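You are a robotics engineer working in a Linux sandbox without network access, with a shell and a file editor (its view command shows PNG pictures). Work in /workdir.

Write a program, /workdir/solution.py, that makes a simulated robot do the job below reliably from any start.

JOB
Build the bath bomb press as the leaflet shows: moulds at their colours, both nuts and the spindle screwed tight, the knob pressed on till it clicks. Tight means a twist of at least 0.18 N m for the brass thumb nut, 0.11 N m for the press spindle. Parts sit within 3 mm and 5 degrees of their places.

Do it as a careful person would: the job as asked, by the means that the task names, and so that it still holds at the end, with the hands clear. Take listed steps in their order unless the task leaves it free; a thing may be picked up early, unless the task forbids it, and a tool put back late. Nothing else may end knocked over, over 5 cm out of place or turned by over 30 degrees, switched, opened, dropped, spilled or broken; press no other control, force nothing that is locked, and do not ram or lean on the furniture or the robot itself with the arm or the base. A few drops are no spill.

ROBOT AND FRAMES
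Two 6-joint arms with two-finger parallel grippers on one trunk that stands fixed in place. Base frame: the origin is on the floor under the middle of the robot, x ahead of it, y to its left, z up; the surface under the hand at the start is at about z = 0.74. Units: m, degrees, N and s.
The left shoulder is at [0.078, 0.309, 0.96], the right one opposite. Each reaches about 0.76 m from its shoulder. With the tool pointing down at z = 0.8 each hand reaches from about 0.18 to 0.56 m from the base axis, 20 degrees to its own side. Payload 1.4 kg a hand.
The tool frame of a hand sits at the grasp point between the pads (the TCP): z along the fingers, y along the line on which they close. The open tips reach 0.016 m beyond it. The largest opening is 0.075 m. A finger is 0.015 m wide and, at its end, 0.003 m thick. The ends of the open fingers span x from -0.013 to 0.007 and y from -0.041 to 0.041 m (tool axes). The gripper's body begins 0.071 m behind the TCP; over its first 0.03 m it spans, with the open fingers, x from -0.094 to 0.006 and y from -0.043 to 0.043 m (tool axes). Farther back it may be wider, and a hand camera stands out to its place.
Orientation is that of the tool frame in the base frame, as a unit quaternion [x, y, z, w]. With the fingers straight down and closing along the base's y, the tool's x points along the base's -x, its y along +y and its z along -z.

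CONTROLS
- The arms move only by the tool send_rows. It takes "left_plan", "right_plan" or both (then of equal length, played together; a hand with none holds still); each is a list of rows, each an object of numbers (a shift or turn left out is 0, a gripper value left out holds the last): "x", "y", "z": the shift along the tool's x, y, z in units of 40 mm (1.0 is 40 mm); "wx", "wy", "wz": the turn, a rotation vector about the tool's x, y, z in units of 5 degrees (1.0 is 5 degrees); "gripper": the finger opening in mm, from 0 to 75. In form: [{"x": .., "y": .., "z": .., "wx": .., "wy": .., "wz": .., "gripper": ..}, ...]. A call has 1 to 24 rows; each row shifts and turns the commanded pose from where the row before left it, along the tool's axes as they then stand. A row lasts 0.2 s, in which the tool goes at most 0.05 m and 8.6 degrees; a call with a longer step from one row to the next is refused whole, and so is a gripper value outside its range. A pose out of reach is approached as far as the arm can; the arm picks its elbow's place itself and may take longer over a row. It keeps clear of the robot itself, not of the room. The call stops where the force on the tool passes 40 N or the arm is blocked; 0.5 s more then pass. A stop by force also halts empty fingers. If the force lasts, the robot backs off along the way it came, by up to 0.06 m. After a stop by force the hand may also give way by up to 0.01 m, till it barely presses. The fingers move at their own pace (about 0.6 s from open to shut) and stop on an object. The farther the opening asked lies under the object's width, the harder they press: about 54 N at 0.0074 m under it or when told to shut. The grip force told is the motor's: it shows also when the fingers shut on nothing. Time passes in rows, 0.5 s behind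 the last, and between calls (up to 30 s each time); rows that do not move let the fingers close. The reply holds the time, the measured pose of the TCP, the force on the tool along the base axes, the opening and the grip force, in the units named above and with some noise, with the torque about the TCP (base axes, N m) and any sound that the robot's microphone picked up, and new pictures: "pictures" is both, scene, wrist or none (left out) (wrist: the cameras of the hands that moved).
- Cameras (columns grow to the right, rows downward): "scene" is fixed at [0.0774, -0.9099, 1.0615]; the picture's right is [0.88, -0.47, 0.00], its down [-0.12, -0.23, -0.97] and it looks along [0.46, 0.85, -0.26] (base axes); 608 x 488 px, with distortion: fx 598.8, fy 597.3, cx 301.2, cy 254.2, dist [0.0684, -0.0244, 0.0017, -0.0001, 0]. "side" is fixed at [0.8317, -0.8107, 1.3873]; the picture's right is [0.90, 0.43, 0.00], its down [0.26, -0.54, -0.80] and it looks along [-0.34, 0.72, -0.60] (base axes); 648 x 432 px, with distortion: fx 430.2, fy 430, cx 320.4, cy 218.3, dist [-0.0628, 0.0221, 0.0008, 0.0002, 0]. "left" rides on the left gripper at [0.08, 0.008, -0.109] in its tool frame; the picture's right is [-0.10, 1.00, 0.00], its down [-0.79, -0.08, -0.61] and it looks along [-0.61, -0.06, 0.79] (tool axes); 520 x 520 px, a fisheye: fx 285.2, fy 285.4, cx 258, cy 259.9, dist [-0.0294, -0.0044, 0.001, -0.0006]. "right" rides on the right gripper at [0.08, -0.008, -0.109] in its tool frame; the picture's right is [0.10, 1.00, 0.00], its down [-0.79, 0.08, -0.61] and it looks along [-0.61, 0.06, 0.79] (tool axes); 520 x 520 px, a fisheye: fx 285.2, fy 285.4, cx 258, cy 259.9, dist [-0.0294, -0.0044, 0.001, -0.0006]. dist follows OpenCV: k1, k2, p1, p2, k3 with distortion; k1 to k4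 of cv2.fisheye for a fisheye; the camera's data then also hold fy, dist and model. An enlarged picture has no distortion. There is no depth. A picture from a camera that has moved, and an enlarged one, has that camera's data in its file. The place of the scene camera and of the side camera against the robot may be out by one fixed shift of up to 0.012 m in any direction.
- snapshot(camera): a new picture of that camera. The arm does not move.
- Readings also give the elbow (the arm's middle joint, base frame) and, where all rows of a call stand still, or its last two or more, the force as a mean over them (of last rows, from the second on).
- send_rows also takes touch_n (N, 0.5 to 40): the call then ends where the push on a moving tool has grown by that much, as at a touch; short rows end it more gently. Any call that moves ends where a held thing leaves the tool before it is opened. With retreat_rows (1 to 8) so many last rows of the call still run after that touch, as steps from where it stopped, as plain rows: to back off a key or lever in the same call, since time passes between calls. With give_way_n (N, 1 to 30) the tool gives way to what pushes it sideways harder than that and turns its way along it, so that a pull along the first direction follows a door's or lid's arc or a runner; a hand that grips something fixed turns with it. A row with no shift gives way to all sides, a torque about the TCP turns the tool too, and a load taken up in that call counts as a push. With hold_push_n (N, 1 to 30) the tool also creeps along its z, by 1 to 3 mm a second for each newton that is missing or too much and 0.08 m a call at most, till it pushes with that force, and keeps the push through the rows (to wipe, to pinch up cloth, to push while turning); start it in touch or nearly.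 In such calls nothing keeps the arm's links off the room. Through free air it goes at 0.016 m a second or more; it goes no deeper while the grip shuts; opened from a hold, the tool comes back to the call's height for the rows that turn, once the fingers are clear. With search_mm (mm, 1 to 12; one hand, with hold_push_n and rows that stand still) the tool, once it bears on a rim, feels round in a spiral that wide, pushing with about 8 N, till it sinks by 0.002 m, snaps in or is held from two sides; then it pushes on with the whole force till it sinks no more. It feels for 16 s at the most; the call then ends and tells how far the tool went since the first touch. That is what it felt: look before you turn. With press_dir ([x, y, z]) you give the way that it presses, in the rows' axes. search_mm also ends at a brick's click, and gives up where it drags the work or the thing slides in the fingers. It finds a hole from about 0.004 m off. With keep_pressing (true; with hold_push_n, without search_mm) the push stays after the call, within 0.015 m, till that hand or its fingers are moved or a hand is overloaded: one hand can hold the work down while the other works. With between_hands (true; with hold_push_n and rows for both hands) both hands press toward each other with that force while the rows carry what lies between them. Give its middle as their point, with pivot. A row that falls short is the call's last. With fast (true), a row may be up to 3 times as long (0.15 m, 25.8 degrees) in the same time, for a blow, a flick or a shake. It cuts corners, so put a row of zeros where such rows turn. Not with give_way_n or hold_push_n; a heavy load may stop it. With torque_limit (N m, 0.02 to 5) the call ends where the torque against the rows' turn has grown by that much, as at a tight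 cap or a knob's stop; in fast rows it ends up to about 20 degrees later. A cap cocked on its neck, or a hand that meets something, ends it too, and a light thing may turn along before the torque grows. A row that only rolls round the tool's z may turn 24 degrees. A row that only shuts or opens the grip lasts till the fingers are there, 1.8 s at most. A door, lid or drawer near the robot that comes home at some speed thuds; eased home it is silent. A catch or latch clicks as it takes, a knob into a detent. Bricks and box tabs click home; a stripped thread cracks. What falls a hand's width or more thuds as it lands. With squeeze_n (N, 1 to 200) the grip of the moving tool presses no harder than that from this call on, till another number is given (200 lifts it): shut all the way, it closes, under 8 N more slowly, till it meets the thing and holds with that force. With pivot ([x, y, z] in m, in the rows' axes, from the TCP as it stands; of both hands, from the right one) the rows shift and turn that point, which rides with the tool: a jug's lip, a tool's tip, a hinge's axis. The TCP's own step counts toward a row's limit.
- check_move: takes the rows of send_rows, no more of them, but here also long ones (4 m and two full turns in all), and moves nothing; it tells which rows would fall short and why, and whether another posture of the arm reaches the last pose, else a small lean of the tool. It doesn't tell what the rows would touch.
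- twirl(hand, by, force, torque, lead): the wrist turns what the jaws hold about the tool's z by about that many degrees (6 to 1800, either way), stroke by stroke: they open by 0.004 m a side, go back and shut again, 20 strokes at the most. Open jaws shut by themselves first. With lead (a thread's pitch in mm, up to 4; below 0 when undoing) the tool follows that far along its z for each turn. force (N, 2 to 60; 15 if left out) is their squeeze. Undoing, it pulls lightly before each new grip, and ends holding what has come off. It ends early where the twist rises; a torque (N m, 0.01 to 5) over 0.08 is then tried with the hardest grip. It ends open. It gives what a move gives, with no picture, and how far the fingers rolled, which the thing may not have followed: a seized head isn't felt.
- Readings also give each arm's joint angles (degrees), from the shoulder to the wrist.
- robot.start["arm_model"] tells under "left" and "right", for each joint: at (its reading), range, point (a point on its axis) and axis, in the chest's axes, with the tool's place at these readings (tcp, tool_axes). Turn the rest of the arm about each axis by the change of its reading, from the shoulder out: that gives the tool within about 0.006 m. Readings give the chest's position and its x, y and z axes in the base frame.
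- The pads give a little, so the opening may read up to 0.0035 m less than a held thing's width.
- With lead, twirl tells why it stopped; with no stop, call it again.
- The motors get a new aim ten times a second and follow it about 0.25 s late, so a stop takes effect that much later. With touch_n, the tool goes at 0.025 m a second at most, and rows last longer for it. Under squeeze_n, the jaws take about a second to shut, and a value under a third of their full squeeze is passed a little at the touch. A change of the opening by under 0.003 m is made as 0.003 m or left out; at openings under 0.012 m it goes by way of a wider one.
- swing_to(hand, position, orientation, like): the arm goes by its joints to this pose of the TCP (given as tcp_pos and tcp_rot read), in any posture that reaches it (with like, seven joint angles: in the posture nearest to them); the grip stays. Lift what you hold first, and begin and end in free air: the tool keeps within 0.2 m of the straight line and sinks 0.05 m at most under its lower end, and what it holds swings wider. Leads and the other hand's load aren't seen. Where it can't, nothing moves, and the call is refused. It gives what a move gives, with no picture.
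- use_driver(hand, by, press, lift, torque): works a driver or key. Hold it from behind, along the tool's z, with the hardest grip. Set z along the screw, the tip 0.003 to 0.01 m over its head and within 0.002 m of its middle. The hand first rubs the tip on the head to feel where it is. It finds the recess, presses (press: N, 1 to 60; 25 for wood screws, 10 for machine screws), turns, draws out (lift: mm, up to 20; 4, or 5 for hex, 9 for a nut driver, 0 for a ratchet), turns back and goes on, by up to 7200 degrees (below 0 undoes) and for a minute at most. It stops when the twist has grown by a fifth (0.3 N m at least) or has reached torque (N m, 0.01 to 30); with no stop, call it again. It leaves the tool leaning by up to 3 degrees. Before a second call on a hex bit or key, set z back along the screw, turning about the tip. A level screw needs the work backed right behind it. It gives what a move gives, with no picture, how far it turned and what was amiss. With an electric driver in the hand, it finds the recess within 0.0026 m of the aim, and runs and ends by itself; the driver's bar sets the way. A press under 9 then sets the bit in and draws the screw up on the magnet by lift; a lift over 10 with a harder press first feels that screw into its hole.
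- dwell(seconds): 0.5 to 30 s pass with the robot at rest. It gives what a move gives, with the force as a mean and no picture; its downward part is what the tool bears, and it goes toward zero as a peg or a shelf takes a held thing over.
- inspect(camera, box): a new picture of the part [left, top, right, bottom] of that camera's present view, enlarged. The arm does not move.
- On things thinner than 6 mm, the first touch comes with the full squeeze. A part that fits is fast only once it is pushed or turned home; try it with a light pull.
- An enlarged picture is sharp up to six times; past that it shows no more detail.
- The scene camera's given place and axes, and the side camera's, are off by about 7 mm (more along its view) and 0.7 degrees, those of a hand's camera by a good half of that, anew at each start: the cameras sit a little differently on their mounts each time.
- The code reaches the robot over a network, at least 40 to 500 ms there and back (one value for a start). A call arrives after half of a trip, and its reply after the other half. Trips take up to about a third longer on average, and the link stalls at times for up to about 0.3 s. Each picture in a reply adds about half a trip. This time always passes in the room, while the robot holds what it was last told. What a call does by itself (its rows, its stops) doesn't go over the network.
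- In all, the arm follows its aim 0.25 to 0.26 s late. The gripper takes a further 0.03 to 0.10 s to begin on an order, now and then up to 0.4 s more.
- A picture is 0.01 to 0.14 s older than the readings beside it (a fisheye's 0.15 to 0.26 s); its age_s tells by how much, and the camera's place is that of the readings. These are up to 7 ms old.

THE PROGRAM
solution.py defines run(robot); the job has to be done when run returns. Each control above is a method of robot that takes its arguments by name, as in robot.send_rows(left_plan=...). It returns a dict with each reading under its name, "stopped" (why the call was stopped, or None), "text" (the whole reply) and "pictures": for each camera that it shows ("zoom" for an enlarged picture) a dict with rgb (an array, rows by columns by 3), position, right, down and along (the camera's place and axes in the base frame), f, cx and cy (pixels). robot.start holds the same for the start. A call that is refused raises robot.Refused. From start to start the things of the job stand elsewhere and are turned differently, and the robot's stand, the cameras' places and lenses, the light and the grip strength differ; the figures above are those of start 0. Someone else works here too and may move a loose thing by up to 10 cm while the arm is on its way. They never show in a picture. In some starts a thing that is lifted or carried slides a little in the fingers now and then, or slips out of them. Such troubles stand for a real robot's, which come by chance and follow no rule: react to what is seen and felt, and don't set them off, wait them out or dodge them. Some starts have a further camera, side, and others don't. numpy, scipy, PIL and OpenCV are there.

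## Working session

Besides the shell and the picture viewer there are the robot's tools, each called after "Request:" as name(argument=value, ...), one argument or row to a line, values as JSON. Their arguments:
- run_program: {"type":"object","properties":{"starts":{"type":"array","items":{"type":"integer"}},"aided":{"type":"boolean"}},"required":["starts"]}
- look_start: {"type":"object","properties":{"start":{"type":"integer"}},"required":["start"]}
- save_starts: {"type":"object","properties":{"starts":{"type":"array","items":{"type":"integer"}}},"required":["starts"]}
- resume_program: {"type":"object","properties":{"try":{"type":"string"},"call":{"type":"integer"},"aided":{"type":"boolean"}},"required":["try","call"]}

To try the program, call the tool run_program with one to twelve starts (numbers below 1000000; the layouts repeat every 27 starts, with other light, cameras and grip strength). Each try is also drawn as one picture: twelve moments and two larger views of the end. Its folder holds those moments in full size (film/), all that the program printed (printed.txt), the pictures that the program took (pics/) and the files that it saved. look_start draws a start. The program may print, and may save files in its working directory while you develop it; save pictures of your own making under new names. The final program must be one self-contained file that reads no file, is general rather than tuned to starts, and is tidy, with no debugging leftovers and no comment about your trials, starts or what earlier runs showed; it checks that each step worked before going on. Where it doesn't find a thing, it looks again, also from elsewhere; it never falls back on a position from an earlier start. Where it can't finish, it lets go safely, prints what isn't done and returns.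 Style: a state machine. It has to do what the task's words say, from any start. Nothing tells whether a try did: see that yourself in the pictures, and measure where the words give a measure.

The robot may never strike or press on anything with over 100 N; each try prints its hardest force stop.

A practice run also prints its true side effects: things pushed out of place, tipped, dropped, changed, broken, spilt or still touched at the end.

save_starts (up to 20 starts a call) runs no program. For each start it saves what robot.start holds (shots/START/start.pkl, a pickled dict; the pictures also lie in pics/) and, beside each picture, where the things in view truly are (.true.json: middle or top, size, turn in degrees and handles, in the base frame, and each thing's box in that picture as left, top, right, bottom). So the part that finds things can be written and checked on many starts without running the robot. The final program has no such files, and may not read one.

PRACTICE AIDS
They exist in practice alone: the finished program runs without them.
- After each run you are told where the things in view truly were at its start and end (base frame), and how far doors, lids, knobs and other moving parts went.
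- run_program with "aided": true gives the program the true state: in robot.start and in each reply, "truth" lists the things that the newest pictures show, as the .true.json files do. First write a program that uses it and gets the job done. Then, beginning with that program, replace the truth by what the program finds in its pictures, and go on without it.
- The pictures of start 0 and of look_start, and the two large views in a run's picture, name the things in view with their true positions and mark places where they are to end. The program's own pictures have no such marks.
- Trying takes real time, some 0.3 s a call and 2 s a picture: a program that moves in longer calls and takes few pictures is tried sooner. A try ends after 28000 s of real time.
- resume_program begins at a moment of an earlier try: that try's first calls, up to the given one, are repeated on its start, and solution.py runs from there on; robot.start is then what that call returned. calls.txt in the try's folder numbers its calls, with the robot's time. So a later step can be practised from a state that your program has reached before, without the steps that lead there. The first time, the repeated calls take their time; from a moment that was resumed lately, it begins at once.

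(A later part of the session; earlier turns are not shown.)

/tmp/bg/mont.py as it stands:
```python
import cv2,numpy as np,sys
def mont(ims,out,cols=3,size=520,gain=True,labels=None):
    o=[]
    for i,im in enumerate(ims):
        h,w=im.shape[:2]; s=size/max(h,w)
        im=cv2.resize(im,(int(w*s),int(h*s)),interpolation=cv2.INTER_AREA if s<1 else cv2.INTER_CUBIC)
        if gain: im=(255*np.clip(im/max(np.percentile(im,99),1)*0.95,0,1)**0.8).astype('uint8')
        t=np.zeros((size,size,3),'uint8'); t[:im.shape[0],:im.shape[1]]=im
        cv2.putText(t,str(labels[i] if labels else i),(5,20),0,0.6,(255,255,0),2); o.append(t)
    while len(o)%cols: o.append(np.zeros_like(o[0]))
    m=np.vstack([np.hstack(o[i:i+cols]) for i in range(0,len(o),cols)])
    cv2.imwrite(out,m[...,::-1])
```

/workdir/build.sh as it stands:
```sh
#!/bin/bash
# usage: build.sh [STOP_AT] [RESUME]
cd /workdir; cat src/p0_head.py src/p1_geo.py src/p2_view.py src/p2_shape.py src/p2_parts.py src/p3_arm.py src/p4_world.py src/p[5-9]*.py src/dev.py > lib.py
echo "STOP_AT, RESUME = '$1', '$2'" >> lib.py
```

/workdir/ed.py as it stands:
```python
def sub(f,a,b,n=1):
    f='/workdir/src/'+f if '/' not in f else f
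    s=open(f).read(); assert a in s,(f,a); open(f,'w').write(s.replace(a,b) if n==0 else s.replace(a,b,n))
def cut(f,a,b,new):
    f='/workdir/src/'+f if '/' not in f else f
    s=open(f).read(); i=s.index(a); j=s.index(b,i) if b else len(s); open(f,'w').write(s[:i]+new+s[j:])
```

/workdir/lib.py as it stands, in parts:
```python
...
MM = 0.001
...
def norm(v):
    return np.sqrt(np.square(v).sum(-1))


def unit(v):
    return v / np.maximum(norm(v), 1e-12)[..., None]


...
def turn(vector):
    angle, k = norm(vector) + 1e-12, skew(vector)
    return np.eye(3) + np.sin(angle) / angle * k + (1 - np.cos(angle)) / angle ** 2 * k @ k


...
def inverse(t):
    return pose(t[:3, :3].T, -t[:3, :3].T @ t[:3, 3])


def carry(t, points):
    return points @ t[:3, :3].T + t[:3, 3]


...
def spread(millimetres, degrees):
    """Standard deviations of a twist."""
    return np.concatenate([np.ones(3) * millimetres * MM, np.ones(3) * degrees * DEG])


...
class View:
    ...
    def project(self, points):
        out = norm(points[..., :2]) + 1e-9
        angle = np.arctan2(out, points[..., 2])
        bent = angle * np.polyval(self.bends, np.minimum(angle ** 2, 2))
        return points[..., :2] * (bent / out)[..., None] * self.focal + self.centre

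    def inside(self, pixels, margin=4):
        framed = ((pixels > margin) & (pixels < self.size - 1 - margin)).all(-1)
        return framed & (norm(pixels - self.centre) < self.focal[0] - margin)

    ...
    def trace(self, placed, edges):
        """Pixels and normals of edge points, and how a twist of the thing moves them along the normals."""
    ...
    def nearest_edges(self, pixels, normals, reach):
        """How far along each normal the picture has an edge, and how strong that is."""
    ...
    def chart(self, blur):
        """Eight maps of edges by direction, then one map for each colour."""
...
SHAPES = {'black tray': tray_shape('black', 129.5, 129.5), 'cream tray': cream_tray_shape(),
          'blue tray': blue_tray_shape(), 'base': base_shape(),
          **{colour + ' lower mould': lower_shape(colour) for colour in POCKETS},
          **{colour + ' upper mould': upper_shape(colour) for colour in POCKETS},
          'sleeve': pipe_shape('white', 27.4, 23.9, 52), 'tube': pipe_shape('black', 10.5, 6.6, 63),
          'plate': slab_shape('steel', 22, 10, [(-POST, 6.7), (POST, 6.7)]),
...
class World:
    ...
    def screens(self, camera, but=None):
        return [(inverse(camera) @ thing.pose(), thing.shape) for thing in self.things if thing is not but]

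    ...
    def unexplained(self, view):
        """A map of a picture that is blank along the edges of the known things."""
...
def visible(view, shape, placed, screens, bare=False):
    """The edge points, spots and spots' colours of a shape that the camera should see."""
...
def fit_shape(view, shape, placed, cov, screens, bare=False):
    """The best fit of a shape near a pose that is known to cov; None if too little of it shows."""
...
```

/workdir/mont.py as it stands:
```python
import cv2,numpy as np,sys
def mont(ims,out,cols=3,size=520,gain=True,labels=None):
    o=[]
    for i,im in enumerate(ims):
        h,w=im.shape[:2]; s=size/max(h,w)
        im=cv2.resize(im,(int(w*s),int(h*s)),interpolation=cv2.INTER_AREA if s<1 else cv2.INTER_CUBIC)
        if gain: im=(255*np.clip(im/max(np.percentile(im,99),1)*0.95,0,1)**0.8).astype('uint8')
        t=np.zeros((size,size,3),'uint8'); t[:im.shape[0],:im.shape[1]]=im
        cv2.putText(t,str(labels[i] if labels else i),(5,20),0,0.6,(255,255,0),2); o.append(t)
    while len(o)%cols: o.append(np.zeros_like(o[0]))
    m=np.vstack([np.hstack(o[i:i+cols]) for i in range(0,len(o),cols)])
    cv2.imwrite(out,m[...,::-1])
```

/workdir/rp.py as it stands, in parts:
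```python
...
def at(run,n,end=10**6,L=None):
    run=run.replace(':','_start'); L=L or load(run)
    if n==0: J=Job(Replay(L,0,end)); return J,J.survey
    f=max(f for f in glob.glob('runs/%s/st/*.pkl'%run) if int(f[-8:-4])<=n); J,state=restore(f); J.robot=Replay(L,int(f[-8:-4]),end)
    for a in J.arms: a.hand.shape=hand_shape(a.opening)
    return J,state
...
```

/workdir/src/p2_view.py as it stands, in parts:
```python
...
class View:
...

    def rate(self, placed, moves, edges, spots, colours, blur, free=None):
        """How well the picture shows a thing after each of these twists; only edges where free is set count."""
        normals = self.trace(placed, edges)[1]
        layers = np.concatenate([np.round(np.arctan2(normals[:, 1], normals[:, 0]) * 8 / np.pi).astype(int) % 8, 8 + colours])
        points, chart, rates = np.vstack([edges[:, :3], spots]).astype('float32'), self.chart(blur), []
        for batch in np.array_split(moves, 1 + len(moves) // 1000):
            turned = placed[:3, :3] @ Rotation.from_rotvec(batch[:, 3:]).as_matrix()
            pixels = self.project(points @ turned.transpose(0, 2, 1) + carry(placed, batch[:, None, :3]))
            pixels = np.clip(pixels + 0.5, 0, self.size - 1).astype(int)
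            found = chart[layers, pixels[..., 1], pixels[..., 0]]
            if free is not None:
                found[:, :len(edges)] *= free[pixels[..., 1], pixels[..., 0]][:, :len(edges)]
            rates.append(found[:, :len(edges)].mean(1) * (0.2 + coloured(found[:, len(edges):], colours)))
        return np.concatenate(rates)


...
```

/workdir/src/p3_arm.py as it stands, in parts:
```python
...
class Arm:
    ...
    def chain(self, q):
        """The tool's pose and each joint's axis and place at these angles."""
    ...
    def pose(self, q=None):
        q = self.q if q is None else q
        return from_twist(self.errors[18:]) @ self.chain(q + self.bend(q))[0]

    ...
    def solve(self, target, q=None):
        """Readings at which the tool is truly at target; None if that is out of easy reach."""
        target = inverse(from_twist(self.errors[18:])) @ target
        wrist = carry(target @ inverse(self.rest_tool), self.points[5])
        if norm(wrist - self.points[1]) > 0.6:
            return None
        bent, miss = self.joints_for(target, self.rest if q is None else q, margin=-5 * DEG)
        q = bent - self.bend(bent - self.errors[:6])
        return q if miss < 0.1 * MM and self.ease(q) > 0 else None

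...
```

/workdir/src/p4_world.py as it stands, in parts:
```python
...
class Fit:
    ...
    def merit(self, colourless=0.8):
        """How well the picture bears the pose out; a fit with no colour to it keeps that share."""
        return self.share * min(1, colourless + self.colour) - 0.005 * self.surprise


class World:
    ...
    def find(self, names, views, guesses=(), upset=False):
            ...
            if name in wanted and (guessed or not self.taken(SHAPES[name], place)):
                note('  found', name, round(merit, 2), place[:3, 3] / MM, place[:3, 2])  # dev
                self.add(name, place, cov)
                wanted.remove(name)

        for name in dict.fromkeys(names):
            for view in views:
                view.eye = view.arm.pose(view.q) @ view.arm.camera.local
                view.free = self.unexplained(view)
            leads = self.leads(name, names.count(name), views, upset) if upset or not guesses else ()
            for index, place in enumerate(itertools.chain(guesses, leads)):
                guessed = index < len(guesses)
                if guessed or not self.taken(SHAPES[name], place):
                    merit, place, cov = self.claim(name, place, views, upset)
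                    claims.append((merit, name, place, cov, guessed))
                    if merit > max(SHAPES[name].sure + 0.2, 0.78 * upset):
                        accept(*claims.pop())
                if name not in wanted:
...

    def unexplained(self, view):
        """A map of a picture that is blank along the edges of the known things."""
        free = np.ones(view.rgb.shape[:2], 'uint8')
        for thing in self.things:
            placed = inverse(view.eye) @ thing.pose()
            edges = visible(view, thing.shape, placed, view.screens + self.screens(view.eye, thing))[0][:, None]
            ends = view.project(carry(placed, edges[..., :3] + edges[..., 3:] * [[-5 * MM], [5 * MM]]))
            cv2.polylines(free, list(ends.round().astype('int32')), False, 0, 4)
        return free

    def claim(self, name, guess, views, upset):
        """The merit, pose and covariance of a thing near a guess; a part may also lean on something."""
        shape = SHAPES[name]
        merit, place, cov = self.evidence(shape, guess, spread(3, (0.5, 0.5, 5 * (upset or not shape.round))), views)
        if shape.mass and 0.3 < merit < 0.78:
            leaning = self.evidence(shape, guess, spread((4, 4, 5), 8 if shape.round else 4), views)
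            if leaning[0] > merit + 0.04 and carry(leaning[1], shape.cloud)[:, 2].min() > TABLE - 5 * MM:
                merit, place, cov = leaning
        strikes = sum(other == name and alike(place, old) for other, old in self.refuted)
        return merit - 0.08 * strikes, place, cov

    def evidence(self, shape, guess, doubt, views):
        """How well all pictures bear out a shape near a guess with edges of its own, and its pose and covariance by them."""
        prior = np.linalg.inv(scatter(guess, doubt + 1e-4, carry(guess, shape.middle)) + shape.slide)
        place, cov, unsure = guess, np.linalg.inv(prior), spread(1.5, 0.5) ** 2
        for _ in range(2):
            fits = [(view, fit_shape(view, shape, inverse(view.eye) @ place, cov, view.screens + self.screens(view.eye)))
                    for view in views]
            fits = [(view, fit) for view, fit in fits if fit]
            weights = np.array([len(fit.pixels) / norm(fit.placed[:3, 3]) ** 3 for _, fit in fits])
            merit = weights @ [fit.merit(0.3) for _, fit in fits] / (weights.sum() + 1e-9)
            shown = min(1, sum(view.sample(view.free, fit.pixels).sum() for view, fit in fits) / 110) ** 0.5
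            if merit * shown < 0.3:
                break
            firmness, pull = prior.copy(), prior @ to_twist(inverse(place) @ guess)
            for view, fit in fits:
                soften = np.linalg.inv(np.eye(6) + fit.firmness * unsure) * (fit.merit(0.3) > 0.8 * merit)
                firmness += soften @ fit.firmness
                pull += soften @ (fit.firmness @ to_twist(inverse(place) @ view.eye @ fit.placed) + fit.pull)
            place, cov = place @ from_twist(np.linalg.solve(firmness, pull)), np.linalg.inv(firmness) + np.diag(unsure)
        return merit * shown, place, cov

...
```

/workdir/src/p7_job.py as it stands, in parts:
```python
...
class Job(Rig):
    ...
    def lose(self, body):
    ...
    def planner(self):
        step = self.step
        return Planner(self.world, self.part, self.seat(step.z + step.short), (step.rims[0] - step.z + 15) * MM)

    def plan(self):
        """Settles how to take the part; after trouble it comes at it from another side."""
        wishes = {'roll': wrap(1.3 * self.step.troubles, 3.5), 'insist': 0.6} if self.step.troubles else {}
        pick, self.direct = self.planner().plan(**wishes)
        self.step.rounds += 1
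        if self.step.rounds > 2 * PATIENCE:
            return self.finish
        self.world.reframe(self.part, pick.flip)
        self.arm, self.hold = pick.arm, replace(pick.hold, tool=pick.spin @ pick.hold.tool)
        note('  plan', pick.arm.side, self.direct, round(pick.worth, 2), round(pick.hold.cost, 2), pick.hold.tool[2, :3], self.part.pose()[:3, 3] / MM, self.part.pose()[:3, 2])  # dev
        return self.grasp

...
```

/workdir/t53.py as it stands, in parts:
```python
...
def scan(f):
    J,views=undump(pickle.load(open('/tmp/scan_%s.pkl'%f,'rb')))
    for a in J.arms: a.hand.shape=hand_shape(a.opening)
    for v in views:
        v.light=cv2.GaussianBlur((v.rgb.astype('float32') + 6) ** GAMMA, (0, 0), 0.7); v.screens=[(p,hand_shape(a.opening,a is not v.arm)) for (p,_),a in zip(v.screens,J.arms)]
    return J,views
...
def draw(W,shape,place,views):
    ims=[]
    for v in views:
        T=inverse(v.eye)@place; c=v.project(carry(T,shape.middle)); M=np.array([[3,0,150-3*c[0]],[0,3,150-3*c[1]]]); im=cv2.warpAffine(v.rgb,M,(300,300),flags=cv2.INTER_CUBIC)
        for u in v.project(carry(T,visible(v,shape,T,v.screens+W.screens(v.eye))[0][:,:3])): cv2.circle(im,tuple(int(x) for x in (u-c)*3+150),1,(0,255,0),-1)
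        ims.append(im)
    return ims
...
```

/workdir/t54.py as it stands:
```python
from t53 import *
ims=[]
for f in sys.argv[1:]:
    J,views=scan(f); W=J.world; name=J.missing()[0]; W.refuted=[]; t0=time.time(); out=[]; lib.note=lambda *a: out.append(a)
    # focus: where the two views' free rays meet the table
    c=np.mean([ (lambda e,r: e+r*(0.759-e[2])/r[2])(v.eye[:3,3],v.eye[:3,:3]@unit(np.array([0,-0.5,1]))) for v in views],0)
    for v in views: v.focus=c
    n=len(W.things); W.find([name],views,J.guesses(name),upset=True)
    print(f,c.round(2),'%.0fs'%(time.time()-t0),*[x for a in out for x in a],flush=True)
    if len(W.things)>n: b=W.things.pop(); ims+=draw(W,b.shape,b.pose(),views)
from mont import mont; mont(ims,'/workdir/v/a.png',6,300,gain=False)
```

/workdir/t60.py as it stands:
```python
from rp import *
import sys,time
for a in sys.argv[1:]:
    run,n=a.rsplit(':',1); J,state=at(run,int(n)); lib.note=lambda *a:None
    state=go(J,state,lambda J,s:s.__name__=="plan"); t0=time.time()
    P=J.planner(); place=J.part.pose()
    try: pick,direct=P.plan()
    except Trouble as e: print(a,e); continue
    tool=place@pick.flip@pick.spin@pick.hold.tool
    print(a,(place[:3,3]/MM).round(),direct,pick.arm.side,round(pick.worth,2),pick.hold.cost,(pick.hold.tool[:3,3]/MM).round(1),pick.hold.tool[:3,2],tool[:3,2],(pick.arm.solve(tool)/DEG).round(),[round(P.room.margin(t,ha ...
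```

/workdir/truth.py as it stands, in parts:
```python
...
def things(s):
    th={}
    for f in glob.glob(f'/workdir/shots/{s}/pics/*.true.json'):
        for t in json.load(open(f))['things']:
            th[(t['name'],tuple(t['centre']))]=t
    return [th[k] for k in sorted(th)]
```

```bash
cd /workdir; cat > t61.py <<'E'
from rp import *
J,state=at('028:100',0)
a=J.right
for e in (40,35,30,25,22):
    best=[]
    for w in range(-88,89,2):
        q=np.radians([0,80,e,w,90,0]); t,ax,p=a.chain(q); best.append((norm(p[5]-p[1]),w))
    print(e,max(best),best[44+5])
E
./py t61.py; sed -i 's/if norm(wrist - self.points\[1\]) > 0.6:/if norm(wrist - self.points[1]) > 0.62:/' src/p3_arm.py; ./build.sh; ./py t57.py 028:100:662 | head -12; ./py t60.py 028:100:662 028:100:668 028:100:673 028:100:678
```

```text
40 (np.float64(0.612107909350417), -28) (np.float64(0.5935826994828747), 10)
35 (np.float64(0.6167442444628066), -24) (np.float64(0.6006108091384085), 10)
30 (np.float64(0.6204167005918397), -22) (np.float64(0.6065235141950316), 10)
25 (np.float64(0.623108201947347), -20) (np.float64(0.6113087506588812), 10)
22 (np.float64(0.6242594015696574), -18) (np.float64(0.6136345586424252), 10)
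[[-0.02 -0.32 -0.95  0.76]
 [ 0.01 -0.95  0.32 -0.54]
 [-1.    0.    0.03  0.75]
 [ 0.    0.    0.    1.  ]] 0.018 [('knob', array([ 469., -505.,  742.]), np.float64(-1.7650950391997595)), ('cream tray', array([ 510., -447.,  740.]), np.float64(-2.2896723013672977))]
0.01 57 12 -37.5 30.0 57 [0.74 5.11 0.93] [0.01 1.27 0.1 ] [ 7. 13. 15.] [ 709. -517.  740.] 0.0
-0.07 57 12 -37.5 22.5 54 [0.99 5.27 1.11] [-0.06  1.74 -0.07] [  90.  -21. -103.] [ 563. -496.  764.] -0.5
-0.15 57 12 -37.5 15.0 53 [1.16 5.38 1.23] [-0.14  1.6  -0.15] [  90.  -21. -103.] [ 563. -497.  761.] -1.2
-0.18 57 12 -35.0 0.0 54 [2.45 6.2  2.51] [-0.17  0.94 -0.18] [  90.  -21. -103.] [ 563. -497.  749.] -1.4
-0.18 57 12 -37.5 7.5 51 [1.25 5.44 1.3 ] [-0.18  1.3  -0.18] [  90.  -21. -103.] [ 563. -497.  758.] -1.5
-0.19 57 12 -37.5 0.0 51 [1.27 5.46 1.31] [-0.19  0.94 -0.19] [  71.  -21. -118.] [ 563. -497.  780.] -1.6
-0.2 57 12 -32.5 0.0 56 [3.33 6.84 3.41] [-0.2   0.95 -0.19] [ 100.  -21. -116.] [ 548. -492.  741.] -1.7
-0.21 46 12.5 -35.0 15.0 55 [0.64 5.32 0.78] [-0.16  1.32 -0.21] [ 100.  -21. -116.] [ 557. -497.  754.] -1.3
028:100:662 [ 762. -543.  752.] True right -0.61 0.35000000000000003 [ 5.4  0.  53.8] [-0.57  0.   -0.82] [ 0.76 -0.26 -0.59] [-19.  85.  28.  14.  89.  -1.] [np.float64(-0.25), np.float64(0.06), np.float64(0.64), np.float64(-0.26)] 3
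028:100:668 [ 763. -541.  750.] True right -0.69 0.35000000000000003 [ 5.4  0.  53.8] [-0.57  0.   -0.82] [ 0.76 -0.25 -0.6 ] [-19.  87.  25.  16.  89.  -1.] [np.float64(-0.3), np.float64(-0.03), np.float64(0.55), np.float64(-0.31)] 3
028:100:673 [ 764. -541.  749.] True right -0.96 0.65 [ 5.4  0.  56.8] [-0.57  0.   -0.82] [ 0.76 -0.25 -0.6 ] [-19.  85.  29.  14.  89.  -1.] [np.float64(-0.3), np.float64(0.05), np.float64(0.56), np.float64(-0.31)] 2
028:100:678 [ 753. -537.  751.] True right -0.35 0.25 [ 4.   0.  54.6] [-0.42  0.   -0.91] [ 0.82 -0.15 -0.55] [-22.  78.  45.   3.  80.  10.] [np.float64(-0.1), np.float64(0.36), np.float64(0.82), np.float64(0.12)] 6
```

```bash
cd /workdir; cat > t62.py <<'E'
from t53 import *
import re
lib.note=lambda *a:None
def chance(v,shape,fit,sc):
    e=visible(v,shape,fit.placed,sc)[0]
    px,n,_=v.trace(fit.placed,e); size=np.ptp(px,axis=0).mean(); out=[]
    for r in (8,16,0.5*size):
        c=[]
        for a in np.arange(8)*np.pi/4+0.3:
            p=px+r*np.array([np.cos(a),np.sin(a)])
            o,s=v.nearest_edges(p,n,1.5); c.append(np.mean((s>0.15)*np.exp(-(o/1.1)**4)))
        out.append(np.mean(c))
    return out
ims=[]
for f in sorted(glob.glob('/tmp/scan_*.pkl')):
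    f=f[10:-4]
    ns=[l for l in open(glob.glob('runs/02[3-9]_start%s/notes.txt'%f.split('_')[0])[0]) if l.split()[0]==f.split('_')[1] and ' found spindle' in l]
    if not ns: continue
    J,views=scan(f); W=J.world; W.things=[t for t in W.things if t.name!='spindle']; shape=SHAPES['spindle']
    a,b=[np.array(x.split(),float) for x in re.findall(r'\[(.*?)\]',ns[0])]; b=unit(b); ax=np.cross(Z,b)+1e-9
    place=pose(turn(unit(ax)*np.arccos(b[2])),a*MM); o=[]
    for v in views:
        sc=v.screens+W.screens(v.eye); fit=fit_shape(v,shape,inverse(v.eye)@place,np.diag(spread(1.5,0.5)**2),sc)
        o.append('none' if not fit else 'd%.2f n%d sh%.2f co%.2f ch %.2f %.2f %.2f'%(norm(fit.placed[:3,3]),len(fit.pixels),fit.share,fit.colour,*chance(v,shape,fit,sc)))
    print(f,ns[0].split()[4],a.round(),' | '.join(o),flush=True)
    if not f.startswith('55'): ims+=draw(W,shape,place,views)
from mont import mont; mont(ims,'/workdir/v/a.png',8,240,gain=False)
E
./py t62.py
```

```text
100_33 0.65 [ 758. -538.  753.] d0.30 n74 sh0.60 co0.72 ch 0.27 0.18 0.14 | d0.32 n85 sh0.77 co0.69 ch 0.31 0.18 0.20
100_35 0.69 [ 760. -540.  753.] d0.32 n87 sh0.82 co0.69 ch 0.30 0.20 0.19 | d0.35 n88 sh0.76 co0.76 ch 0.30 0.22 0.23
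100_668 0.67 [ 763. -541.  750.] d0.35 n87 sh0.85 co0.89 ch 0.30 0.19 0.18
100_673 0.59 [ 764. -541.  749.] d0.35 n87 sh0.83 co0.78 ch 0.29 0.16 0.14
100_678 0.65 [ 753. -537.  751.] d0.34 n83 sh0.72 co0.76 ch 0.31 0.17 0.17
100_683 0.54 [ 678. -514.  773.] d0.27 n70 sh0.67 co1.00 ch 0.24 0.19 0.22
100_690 0.56 [ 756. -522.  743.] d0.31 n75 sh0.58 co0.75 ch 0.29 0.24 0.22 | d0.30 n69 sh0.65 co1.00 ch 0.26 0.20 0.23
100_695 0.57 [ 756. -538.  754.] d0.35 n85 sh0.81 co1.00 ch 0.28 0.24 0.23
100_713 0.59 [ 785. -198.  761.] d0.32 n81 sh0.63 co1.00 ch 0.30 0.26 0.19 | d0.31 n71 sh0.56 co0.81 ch 0.30 0.25 0.21
100_715 0.53 [ 808. -265.  747.] d0.32 n70 sh0.35 co0.98 ch 0.32 0.24 0.23 | d0.36 n88 sh0.60 co1.00 ch 0.32 0.24 0.23
100_726 0.61 [ 793. -257.  757.] d0.30 n85 sh0.56 co1.00 ch 0.33 0.29 0.23 | d0.31 n52 sh0.55 co1.00 ch 0.29 0.32 0.26
100_728 0.54 [ 797. -139.  750.] d0.35 n87 sh0.52 co1.00 ch 0.30 0.31 0.30 | d0.38 n88 sh0.59 co1.00 ch 0.34 0.33 0.31
55_749 0.6 [ 503. -464.  755.] d0.21 n26 sh0.61 co0.80 ch 0.07 0.08 0.07 | d0.17 n20 sh0.20 co0.80 ch 0.12 0.07 0.06
55_758 0.7 [ 524. -677.  788.] none | d0.27 n70 sh0.69 co1.00 ch 0.25 0.20 0.24
55_766 0.67 [ 540. -517.  755.] none | d0.20 n25 sh0.67 co0.80 ch 0.15 0.22 0.29
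55_780 0.73 [ 552. -343.  748.] none | d0.22 n42 sh0.75 co0.80 ch 0.18 0.15 0.17
55_785 0.71 [ 536. -476.  759.] d0.25 n28 sh0.63 co1.00 ch 0.21 0.21 0.17 | none
55_795 0.73 [ 553. -282.  794.] none | d0.30 n55 sh0.71 co1.00 ch 0.15 0.18 0.14
55_801 0.68 [ 581. -414.  798.] d0.22 n36 sh0.58 co1.00 ch 0.23 0.15 0.15 | none
55_816 0.67 [ 508. -446.  786.] none | d0.14 n34 sh0.65 co1.00 ch 0.16 0.14 0.16
55_821 0.74 [ 562. -454.  757.] none | d0.21 n55 sh0.72 co1.00 ch 0.14 0.12 0.12
55_833 0.65 [ 554. -460.  750.] d0.20 n33 sh0.56 co1.00 ch 0.23 0.20 0.23 | d0.20 n21 sh0.73 co1.00 ch 0.27 0.20 0.21
55_847 0.69 [ 551. -342.  745.] none | d0.22 n32 sh0.70 co0.80 ch 0.15 0.13 0.11
55_852 0.65 [304.   1. 836.] none | d0.49 n51 sh0.78 co1.00 ch 0.38 0.24 0.32
55_863 0.73 [ 551. -469.  738.] none | d0.60 n48 sh0.74 co0.83 ch 0.34 0.36 0.29
55_869 0.61 [ 545. -464.  754.] d0.19 n35 sh0.47 co1.00 ch 0.22 0.12 0.14 | d0.19 n20 sh0.78 co1.00 ch 0.33 0.21 0.22
55_886 0.67 [ 595. -515.  747.] none | d0.22 n27 sh0.65 co1.00 ch 0.22 0.23 0.16
55_900 0.62 [ 526. -676.  789.] d0.22 n64 sh0.68 co1.00 ch 0.30 0.24 0.24 | d0.27 n70 sh0.76 co1.00 ch 0.26 0.21 0.24
55_913 0.74 [ 783. -192.  804.] d0.27 n32 sh0.74 co1.00 ch 0.32 0.27 0.34 | none
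55_915 0.62 [ 813. -167.  780.] none | d0.36 n88 sh0.61 co1.00 ch 0.35 0.29 0.31
82_41 0.57 [ 774. -405.  757.] d0.27 n85 sh0.64 co1.00 ch 0.24 0.24 0.18 | none
82_45 0.64 [ 798. -289.  765.] d0.37 n57 sh0.64 co1.00 ch 0.29 0.22 0.22 | d0.32 n50 sh0.61 co1.00 ch 0.28 0.32 0.27
82_636 0.53 [ 825. -219.  747.] d0.34 n69 sh0.57 co1.00 ch 0.30 0.28 0.28 | d0.37 n82 sh0.49 co1.00 ch 0.30 0.32 0.29
82_645 0.53 [ 797. -153.  752.] d0.33 n89 sh0.57 co1.00 ch 0.31 0.29 0.29 | none
82_648 0.54 [ 787. -182.  755.] none | d0.33 n88 sh0.59 co0.95 ch 0.33 0.30 0.29
```

View /workdir/v/a.png

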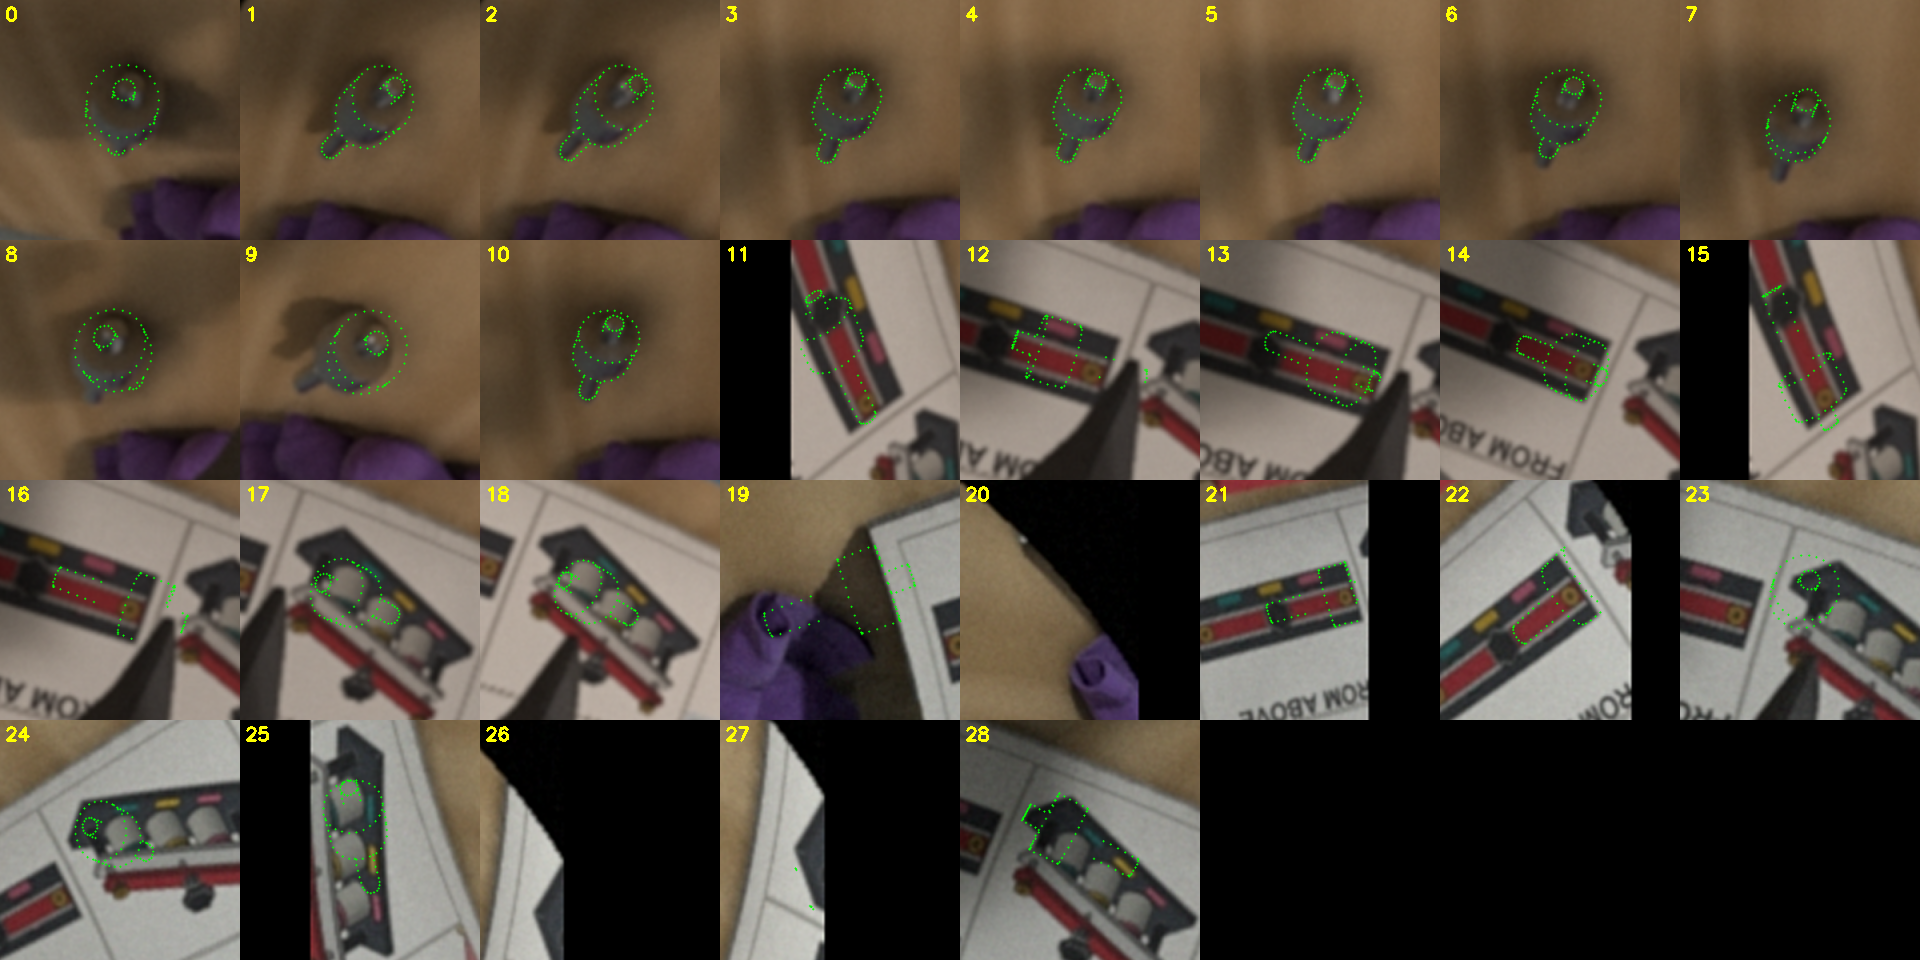

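```bash
cd /workdir; cat > t62.py <<'E'
from t53 import *
import re
lib.note=lambda *a:None
def busy(W,v,shape,fit,sc):
    out=[]
    hull=cv2.convexHull(v.project(carry(fit.placed,shape.cloud)).round().astype('int32'))
    m=np.zeros(v.rgb.shape[:2],'uint8'); cv2.polylines(m,[hull],True,1,30); cv2.fillPoly(m,[hull],0); cv2.polylines(m,[hull],True,0,6)
    free=W.unexplained(v)
    yy,xx=np.nonzero(m); ok=v.inside(np.column_stack([xx,yy])); yy,xx=yy[ok],xx[ok]
    E=v.chart(1)[:8].max(0)[yy,xx]
    f=free[yy,xx]
    return [(E*f).mean(),((E>0.5)*f).mean(),((E>0.6)*f).mean(),((E>0.7)*f).mean()]
ims=[]
for f in sorted(glob.glob('/tmp/scan_*.pkl')):
    f=f[10:-4]
    ns=[l for l in open(glob.glob('runs/02[3-9]_start%s/notes.txt'%f.split('_')[0])[0]) if l.split()[0]==f.split('_')[1] and ' found spindle' in l]
    if not ns: continue
    J,views=scan(f); W=J.world; W.things=[t for t in W.things if t.name!='spindle']; shape=SHAPES['spindle']
    a,b=[np.array(x.split(),float) for x in re.findall(r'\[(.*?)\]',ns[0])]; b=unit(b); ax=np.cross(Z,b)+1e-9
    place=pose(turn(unit(ax)*np.arccos(b[2])),a*MM); o=[]
    for v in views:
        sc=v.screens+W.screens(v.eye); fit=fit_shape(v,shape,inverse(v.eye)@place,np.diag(spread(1.5,0.5)**2),sc)
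        o.append('none' if not fit else 'd%.2f n%d sh%.2f busy %.2f %.2f %.2f %.2f'%(norm(fit.placed[:3,3]),len(fit.pixels),fit.share,*busy(W,v,shape,fit,sc)))
    print(f,ns[0].split()[4],a.round(),' | '.join(o),flush=True)
E
./py t62.py
```

```text
100_33 0.65 [ 758. -538.  753.] d0.30 n74 sh0.60 busy 0.26 0.07 0.01 0.00 | d0.32 n85 sh0.77 busy 0.20 0.01 0.00 0.00
100_35 0.69 [ 760. -540.  753.] d0.32 n87 sh0.82 busy 0.20 0.01 0.00 0.00 | d0.35 n88 sh0.76 busy 0.23 0.00 0.00 0.00
100_668 0.67 [ 763. -541.  750.] d0.35 n87 sh0.85 busy 0.22 0.00 0.00 0.00
100_673 0.59 [ 764. -541.  749.] d0.35 n87 sh0.83 busy 0.23 0.00 0.00 0.00
100_678 0.65 [ 753. -537.  751.] d0.34 n83 sh0.72 busy 0.22 0.00 0.00 0.00
100_683 0.54 [ 678. -514.  773.] d0.27 n70 sh0.67 busy 0.23 0.01 0.01 0.00
100_690 0.56 [ 756. -522.  743.] d0.31 n75 sh0.58 busy 0.24 0.01 0.00 0.00 | d0.30 n69 sh0.65 busy 0.29 0.16 0.07 0.01
100_695 0.57 [ 756. -538.  754.] d0.35 n85 sh0.81 busy 0.22 0.00 0.00 0.00
100_713 0.59 [ 785. -198.  761.] d0.32 n81 sh0.63 busy 0.36 0.32 0.26 0.15 | d0.31 n71 sh0.56 busy 0.38 0.36 0.24 0.14
100_715 0.53 [ 808. -265.  747.] d0.32 n70 sh0.35 busy 0.38 0.35 0.23 0.13 | d0.36 n88 sh0.60 busy 0.36 0.27 0.16 0.09
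100_726 0.61 [ 793. -257.  757.] d0.30 n85 sh0.56 busy 0.36 0.33 0.25 0.14 | d0.31 n52 sh0.55 busy 0.40 0.37 0.24 0.15
100_728 0.54 [ 797. -139.  750.] d0.35 n87 sh0.52 busy 0.48 0.51 0.36 0.21 | d0.38 n88 sh0.59 busy 0.48 0.50 0.36 0.23
55_749 0.6 [ 503. -464.  755.] d0.21 n26 sh0.61 busy 0.17 0.09 0.05 0.02 | d0.17 n20 sh0.20 busy 0.13 0.07 0.03 0.01
55_758 0.7 [ 524. -677.  788.] none | d0.27 n70 sh0.69 busy 0.24 0.07 0.01 0.00
55_766 0.67 [ 540. -517.  755.] none | d0.20 n25 sh0.67 busy 0.23 0.13 0.09 0.05
55_780 0.73 [ 552. -343.  748.] none | d0.22 n42 sh0.75 busy 0.20 0.15 0.10 0.06
55_785 0.71 [ 536. -476.  759.] d0.25 n28 sh0.63 busy 0.27 0.18 0.11 0.04 | none
55_795 0.73 [ 553. -282.  794.] none | d0.30 n55 sh0.71 busy 0.28 0.23 0.17 0.07
55_801 0.68 [ 581. -414.  798.] d0.22 n36 sh0.58 busy 0.30 0.15 0.08 0.01 | none
55_816 0.67 [ 508. -446.  786.] none | d0.14 n34 sh0.65 busy 0.17 0.07 0.02 0.01
55_821 0.74 [ 562. -454.  757.] none | d0.21 n55 sh0.72 busy 0.18 0.07 0.04 0.01
55_833 0.65 [ 554. -460.  750.] d0.20 n33 sh0.56 busy 0.13 0.02 0.00 0.00 | d0.20 n21 sh0.73 busy 0.18 0.08 0.04 0.01
55_847 0.69 [ 551. -342.  745.] none | d0.22 n32 sh0.70 busy 0.18 0.13 0.10 0.06
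55_852 0.65 [304.   1. 836.] none | d0.49 n51 sh0.78 busy 0.39 0.43 0.31 0.19
55_863 0.73 [ 551. -469.  738.] none | d0.60 n48 sh0.74 busy 0.25 0.10 0.05 0.00
55_869 0.61 [ 545. -464.  754.] d0.19 n35 sh0.47 busy 0.16 0.04 0.01 0.00 | d0.19 n20 sh0.78 busy 0.19 0.09 0.03 0.00
55_886 0.67 [ 595. -515.  747.] none | d0.22 n27 sh0.65 busy 0.14 0.06 0.04 0.02
55_900 0.62 [ 526. -676.  789.] d0.22 n64 sh0.68 busy 0.23 0.02 0.00 0.00 | d0.27 n70 sh0.76 busy 0.24 0.06 0.01 0.00
55_913 0.74 [ 783. -192.  804.] d0.27 n32 sh0.74 busy 0.46 0.44 0.33 0.21 | none
55_915 0.62 [ 813. -167.  780.] none | d0.36 n88 sh0.61 busy 0.35 0.36 0.28 0.16
82_41 0.57 [ 774. -405.  757.] d0.27 n85 sh0.64 busy 0.33 0.22 0.13 0.07 | none
82_45 0.64 [ 798. -289.  765.] d0.37 n57 sh0.64 busy 0.34 0.33 0.25 0.14 | d0.32 n50 sh0.61 busy 0.32 0.29 0.18 0.10
82_636 0.53 [ 825. -219.  747.] d0.34 n69 sh0.57 busy 0.39 0.35 0.22 0.13 | d0.37 n82 sh0.49 busy 0.43 0.38 0.26 0.15
82_645 0.53 [ 797. -153.  752.] d0.33 n89 sh0.57 busy 0.34 0.29 0.19 0.09 | none
82_648 0.54 [ 787. -182.  755.] none | d0.33 n88 sh0.59 busy 0.34 0.24 0.16 0.07
```

```bash
cd /workdir; cat > e1.py <<'E'
from ed import *
sub('p2_view.py',"""    def rate(self, placed""","""    def hull(self, pixels):
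        return cv2.convexHull(pixels.round().astype('int32'))

    def clutter_round(self, pixels):
        \"\"\"The share of a band round these pixels that shows strong edges of unknown things.\"\"\"
        hull, band = self.hull(pixels), np.zeros_like(self.clutter)
        cv2.polylines(band, [hull], True, 1, 30)
        cv2.polylines(band, [hull], True, 0, 6)
        cv2.fillConvexPoly(band, hull, 0)
        return (self.clutter * band).sum() / band.sum()

    def rate(self, placed""")
sub('p4_world.py',"""                view.free = self.unexplained(view)
""","""                self.explain(view)
                view.clutter *= upset
""")
cut('p4_world.py',"    def unexplained(self, view):","    def claim(","""    def explain(self, view):
        \"\"\"Gives a picture two maps: free is blank along the known things' edges, clutter marks strong edges off those things.\"\"\"
        view.free, view.clutter = np.ones(view.rgb.shape[:2], 'uint8'), (view.chart(1)[:8].max(0) > 0.6).astype('uint8')
        for thing in self.things:
            placed = inverse(view.eye) @ thing.pose()
            edges = visible(view, thing.shape, placed, view.screens + self.screens(view.eye, thing))[0][:, None]
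            ends = view.project(carry(placed, edges[..., :3] + edges[..., 3:] * [[-5 * MM], [5 * MM]]))
            cv2.polylines(view.free, list(ends.round().astype('int32')), False, 0, 4)
            if len(edges):
                cv2.fillConvexPoly(view.clutter, view.hull(ends.reshape(-1, 2)), 0)

""")
sub('p4_world.py',"""            merit = weights @ [fit.merit(0.3) for _, fit in fits] / (weights.sum() + 1e-9)
""","""            merit = weights @ [fit.merit(0.3) for _, fit in fits] / (weights.sum() + 1e-9)
            clutter = weights @ [view.clutter_round(fit.pixels) for view, fit in fits] / (weights.sum() + 1e-9)
""")
sub('p4_world.py',"        return merit * shown, place, cov","        return merit * shown - clutter, place, cov")
sub('p7_job.py',"""        pick, self.direct = self.planner().plan(**wishes)
""","""        try:
            pick, self.direct = self.planner().plan(**wishes)
        except Trouble:
            self.lose(self.part)
            raise
""")
E
./py e1.py; ./build.sh; sed -i 's/W.unexplained(v)/(W.explain(v),v.free)[1]/' t53.py; (./py t54.py 82_25 82_31 82_36 82_41 82_45 82_636 82_645 82_648 55_758 55_900 55_896 55_754 > /tmp/a.out 2>&1; cp v/a.png v/b.png ) & ./py t54.py 100_24 100_28 100_33 100_35 100_668 100_683 100_690 100_700 100_704 100_708 100_713 100_715 100_726; wait; cat /tmp/a.out
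```

```text
100_24 [ 0.48 -0.48  0.76] 17s   unsure spindle 0.42 [ 481. -385.  802.] spindle 0.30 [ 436. -491.  746.] spindle 0.27 [ 587. -424.  747.]
100_28 [ 0.43 -0.51  0.76] 17s   unsure spindle 0.35 [ 490. -499.  746.] spindle 0.32 [ 485. -448.  798.] spindle 0.32 [ 498. -501.  747.]
100_33 [ 0.59 -0.4   0.76] 19s   found spindle 0.62 [ 759.48 -536.5   741.  ] [-0.93  0.26  0.26]   unsure
100_35 [ 0.63 -0.41  0.76] 20s   unsure spindle 0.32 [ 755. -378.  747.] spindle 0.29 [ 613. -298.  758.] spindle 0.25 [ 521. -422.  746.]
100_668 [ 0.66 -0.42  0.76] 10s   found spindle 0.75 [ 763.2  -541.19  749.81] [-0.95  0.31  0.03]   unsure
100_683 [ 0.64 -0.41  0.76] 6s   found spindle 0.7 [ 757.61 -538.59  753.22] [-0.95  0.31  0.05]   unsure
100_690 [ 0.58 -0.45  0.76] 12s   found spindle 0.73 [ 762.24 -540.07  751.67] [-0.95  0.3   0.01]   unsure
100_700 [ 0.62 -0.42  0.76] 9s   found spindle 0.67 [ 756.65 -539.14  753.77] [-0.95  0.31  0.06]   unsure
100_704 [ 0.58 -0.43  0.76] 15s   found spindle 0.62 [ 760.08 -538.49  752.71] [-0.95  0.31  0.07]   unsure
100_708 [ 0.54 -0.57  0.76] 14s   found spindle 0.65 [ 757.93 -539.78  752.9 ] [-0.95  0.3   0.06]   unsure
100_713 [ 0.6  -0.28  0.76] 13s   unsure spindle 0.22 [ 781. -307.  749.] spindle 0.21 [ 727. -206.  737.] spindle 0.21 [ 764. -313.  756.]
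100_715 [ 0.63 -0.18  0.76] 13s   unsure spindle 0.27 [ 799. -256.  745.] spindle 0.27 [ 765. -150.  757.] spindle 0.26 [ 777. -154.  755.]
100_726 [ 0.6  -0.28  0.76] 14s   unsure spindle 0.22 [ 786. -214.  761.] spindle 0.22 [ 777. -213.  762.] spindle 0.19 [ 812. -260.  747.]
82_25 [ 0.52 -0.45  0.76] 15s   unsure spindle 0.36 [ 488. -359.  804.] spindle 0.35 [ 545. -508.  765.] spindle 0.34 [ 489. -418.  803.]
82_31 [ 0.46 -0.47  0.76] 16s   unsure spindle 0.36 [ 485. -364.  806.] spindle 0.30 [ 449. -475.  747.] spindle 0.28 [ 455. -515.  801.]
82_36 [ 0.47 -0.27  0.76] 20s   unsure spindle 0.41 [ 408. -414.  756.] spindle 0.39 [ 409. -413.  758.] spindle 0.35 [ 443. -365.  747.]
82_41 [ 0.59 -0.44  0.76] 14s   unsure spindle 0.39 [ 500. -358.  751.] spindle 0.33 [ 574. -542.  748.] spindle 0.31 [ 603. -544.  741.]
82_45 [ 0.62 -0.45  0.76] 18s   unsure spindle 0.36 [ 544. -503.  749.] spindle 0.35 [ 593. -539.  746.] spindle 0.34 [ 586. -542.  743.]
82_636 [ 0.64 -0.27  0.76] 15s   unsure spindle 0.29 [ 825. -219.  747.] spindle 0.28 [ 820. -230.  750.] spindle 0.27 [ 808. -196.  749.]
82_645 [ 0.57 -0.31  0.76] 12s   unsure spindle 0.22 [ 827. -215.  748.] spindle 0.18 [ 716. -246.  758.] spindle 0.16 [ 447. -423.  746.]
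82_648 [ 0.6  -0.2   0.76] 7s   unsure spindle 0.36 [ 787. -182.  756.] spindle 0.31 [ 781. -189.  758.] spindle 0.28 [ 827. -230.  750.]
55_758 [ 0.56 -0.56  0.76] 9s   found spindle 0.6 [ 525.51 -747.49  744.78] [0.25 0.93 0.26]   unsure
55_900 [ 0.56 -0.6   0.76] 14s   found spindle 0.73 [ 528.37 -746.94  745.27] [0.23 0.94 0.26]   unsure
55_896 [ 0.42 -0.6   0.76] 15s   unsure spindle 0.36 [ 573. -683.  746.] spindle 0.31 [ 561. -664.  744.] spindle 0.24 [ 456. -467.  757.]
55_754 [ 0.49 -0.46  0.76] 19s   unsure spindle 0.42 [ 569. -454.  743.] spindle 0.42 [ 568. -452.  754.] spindle 0.35 [ 570. -460.  747.]
```

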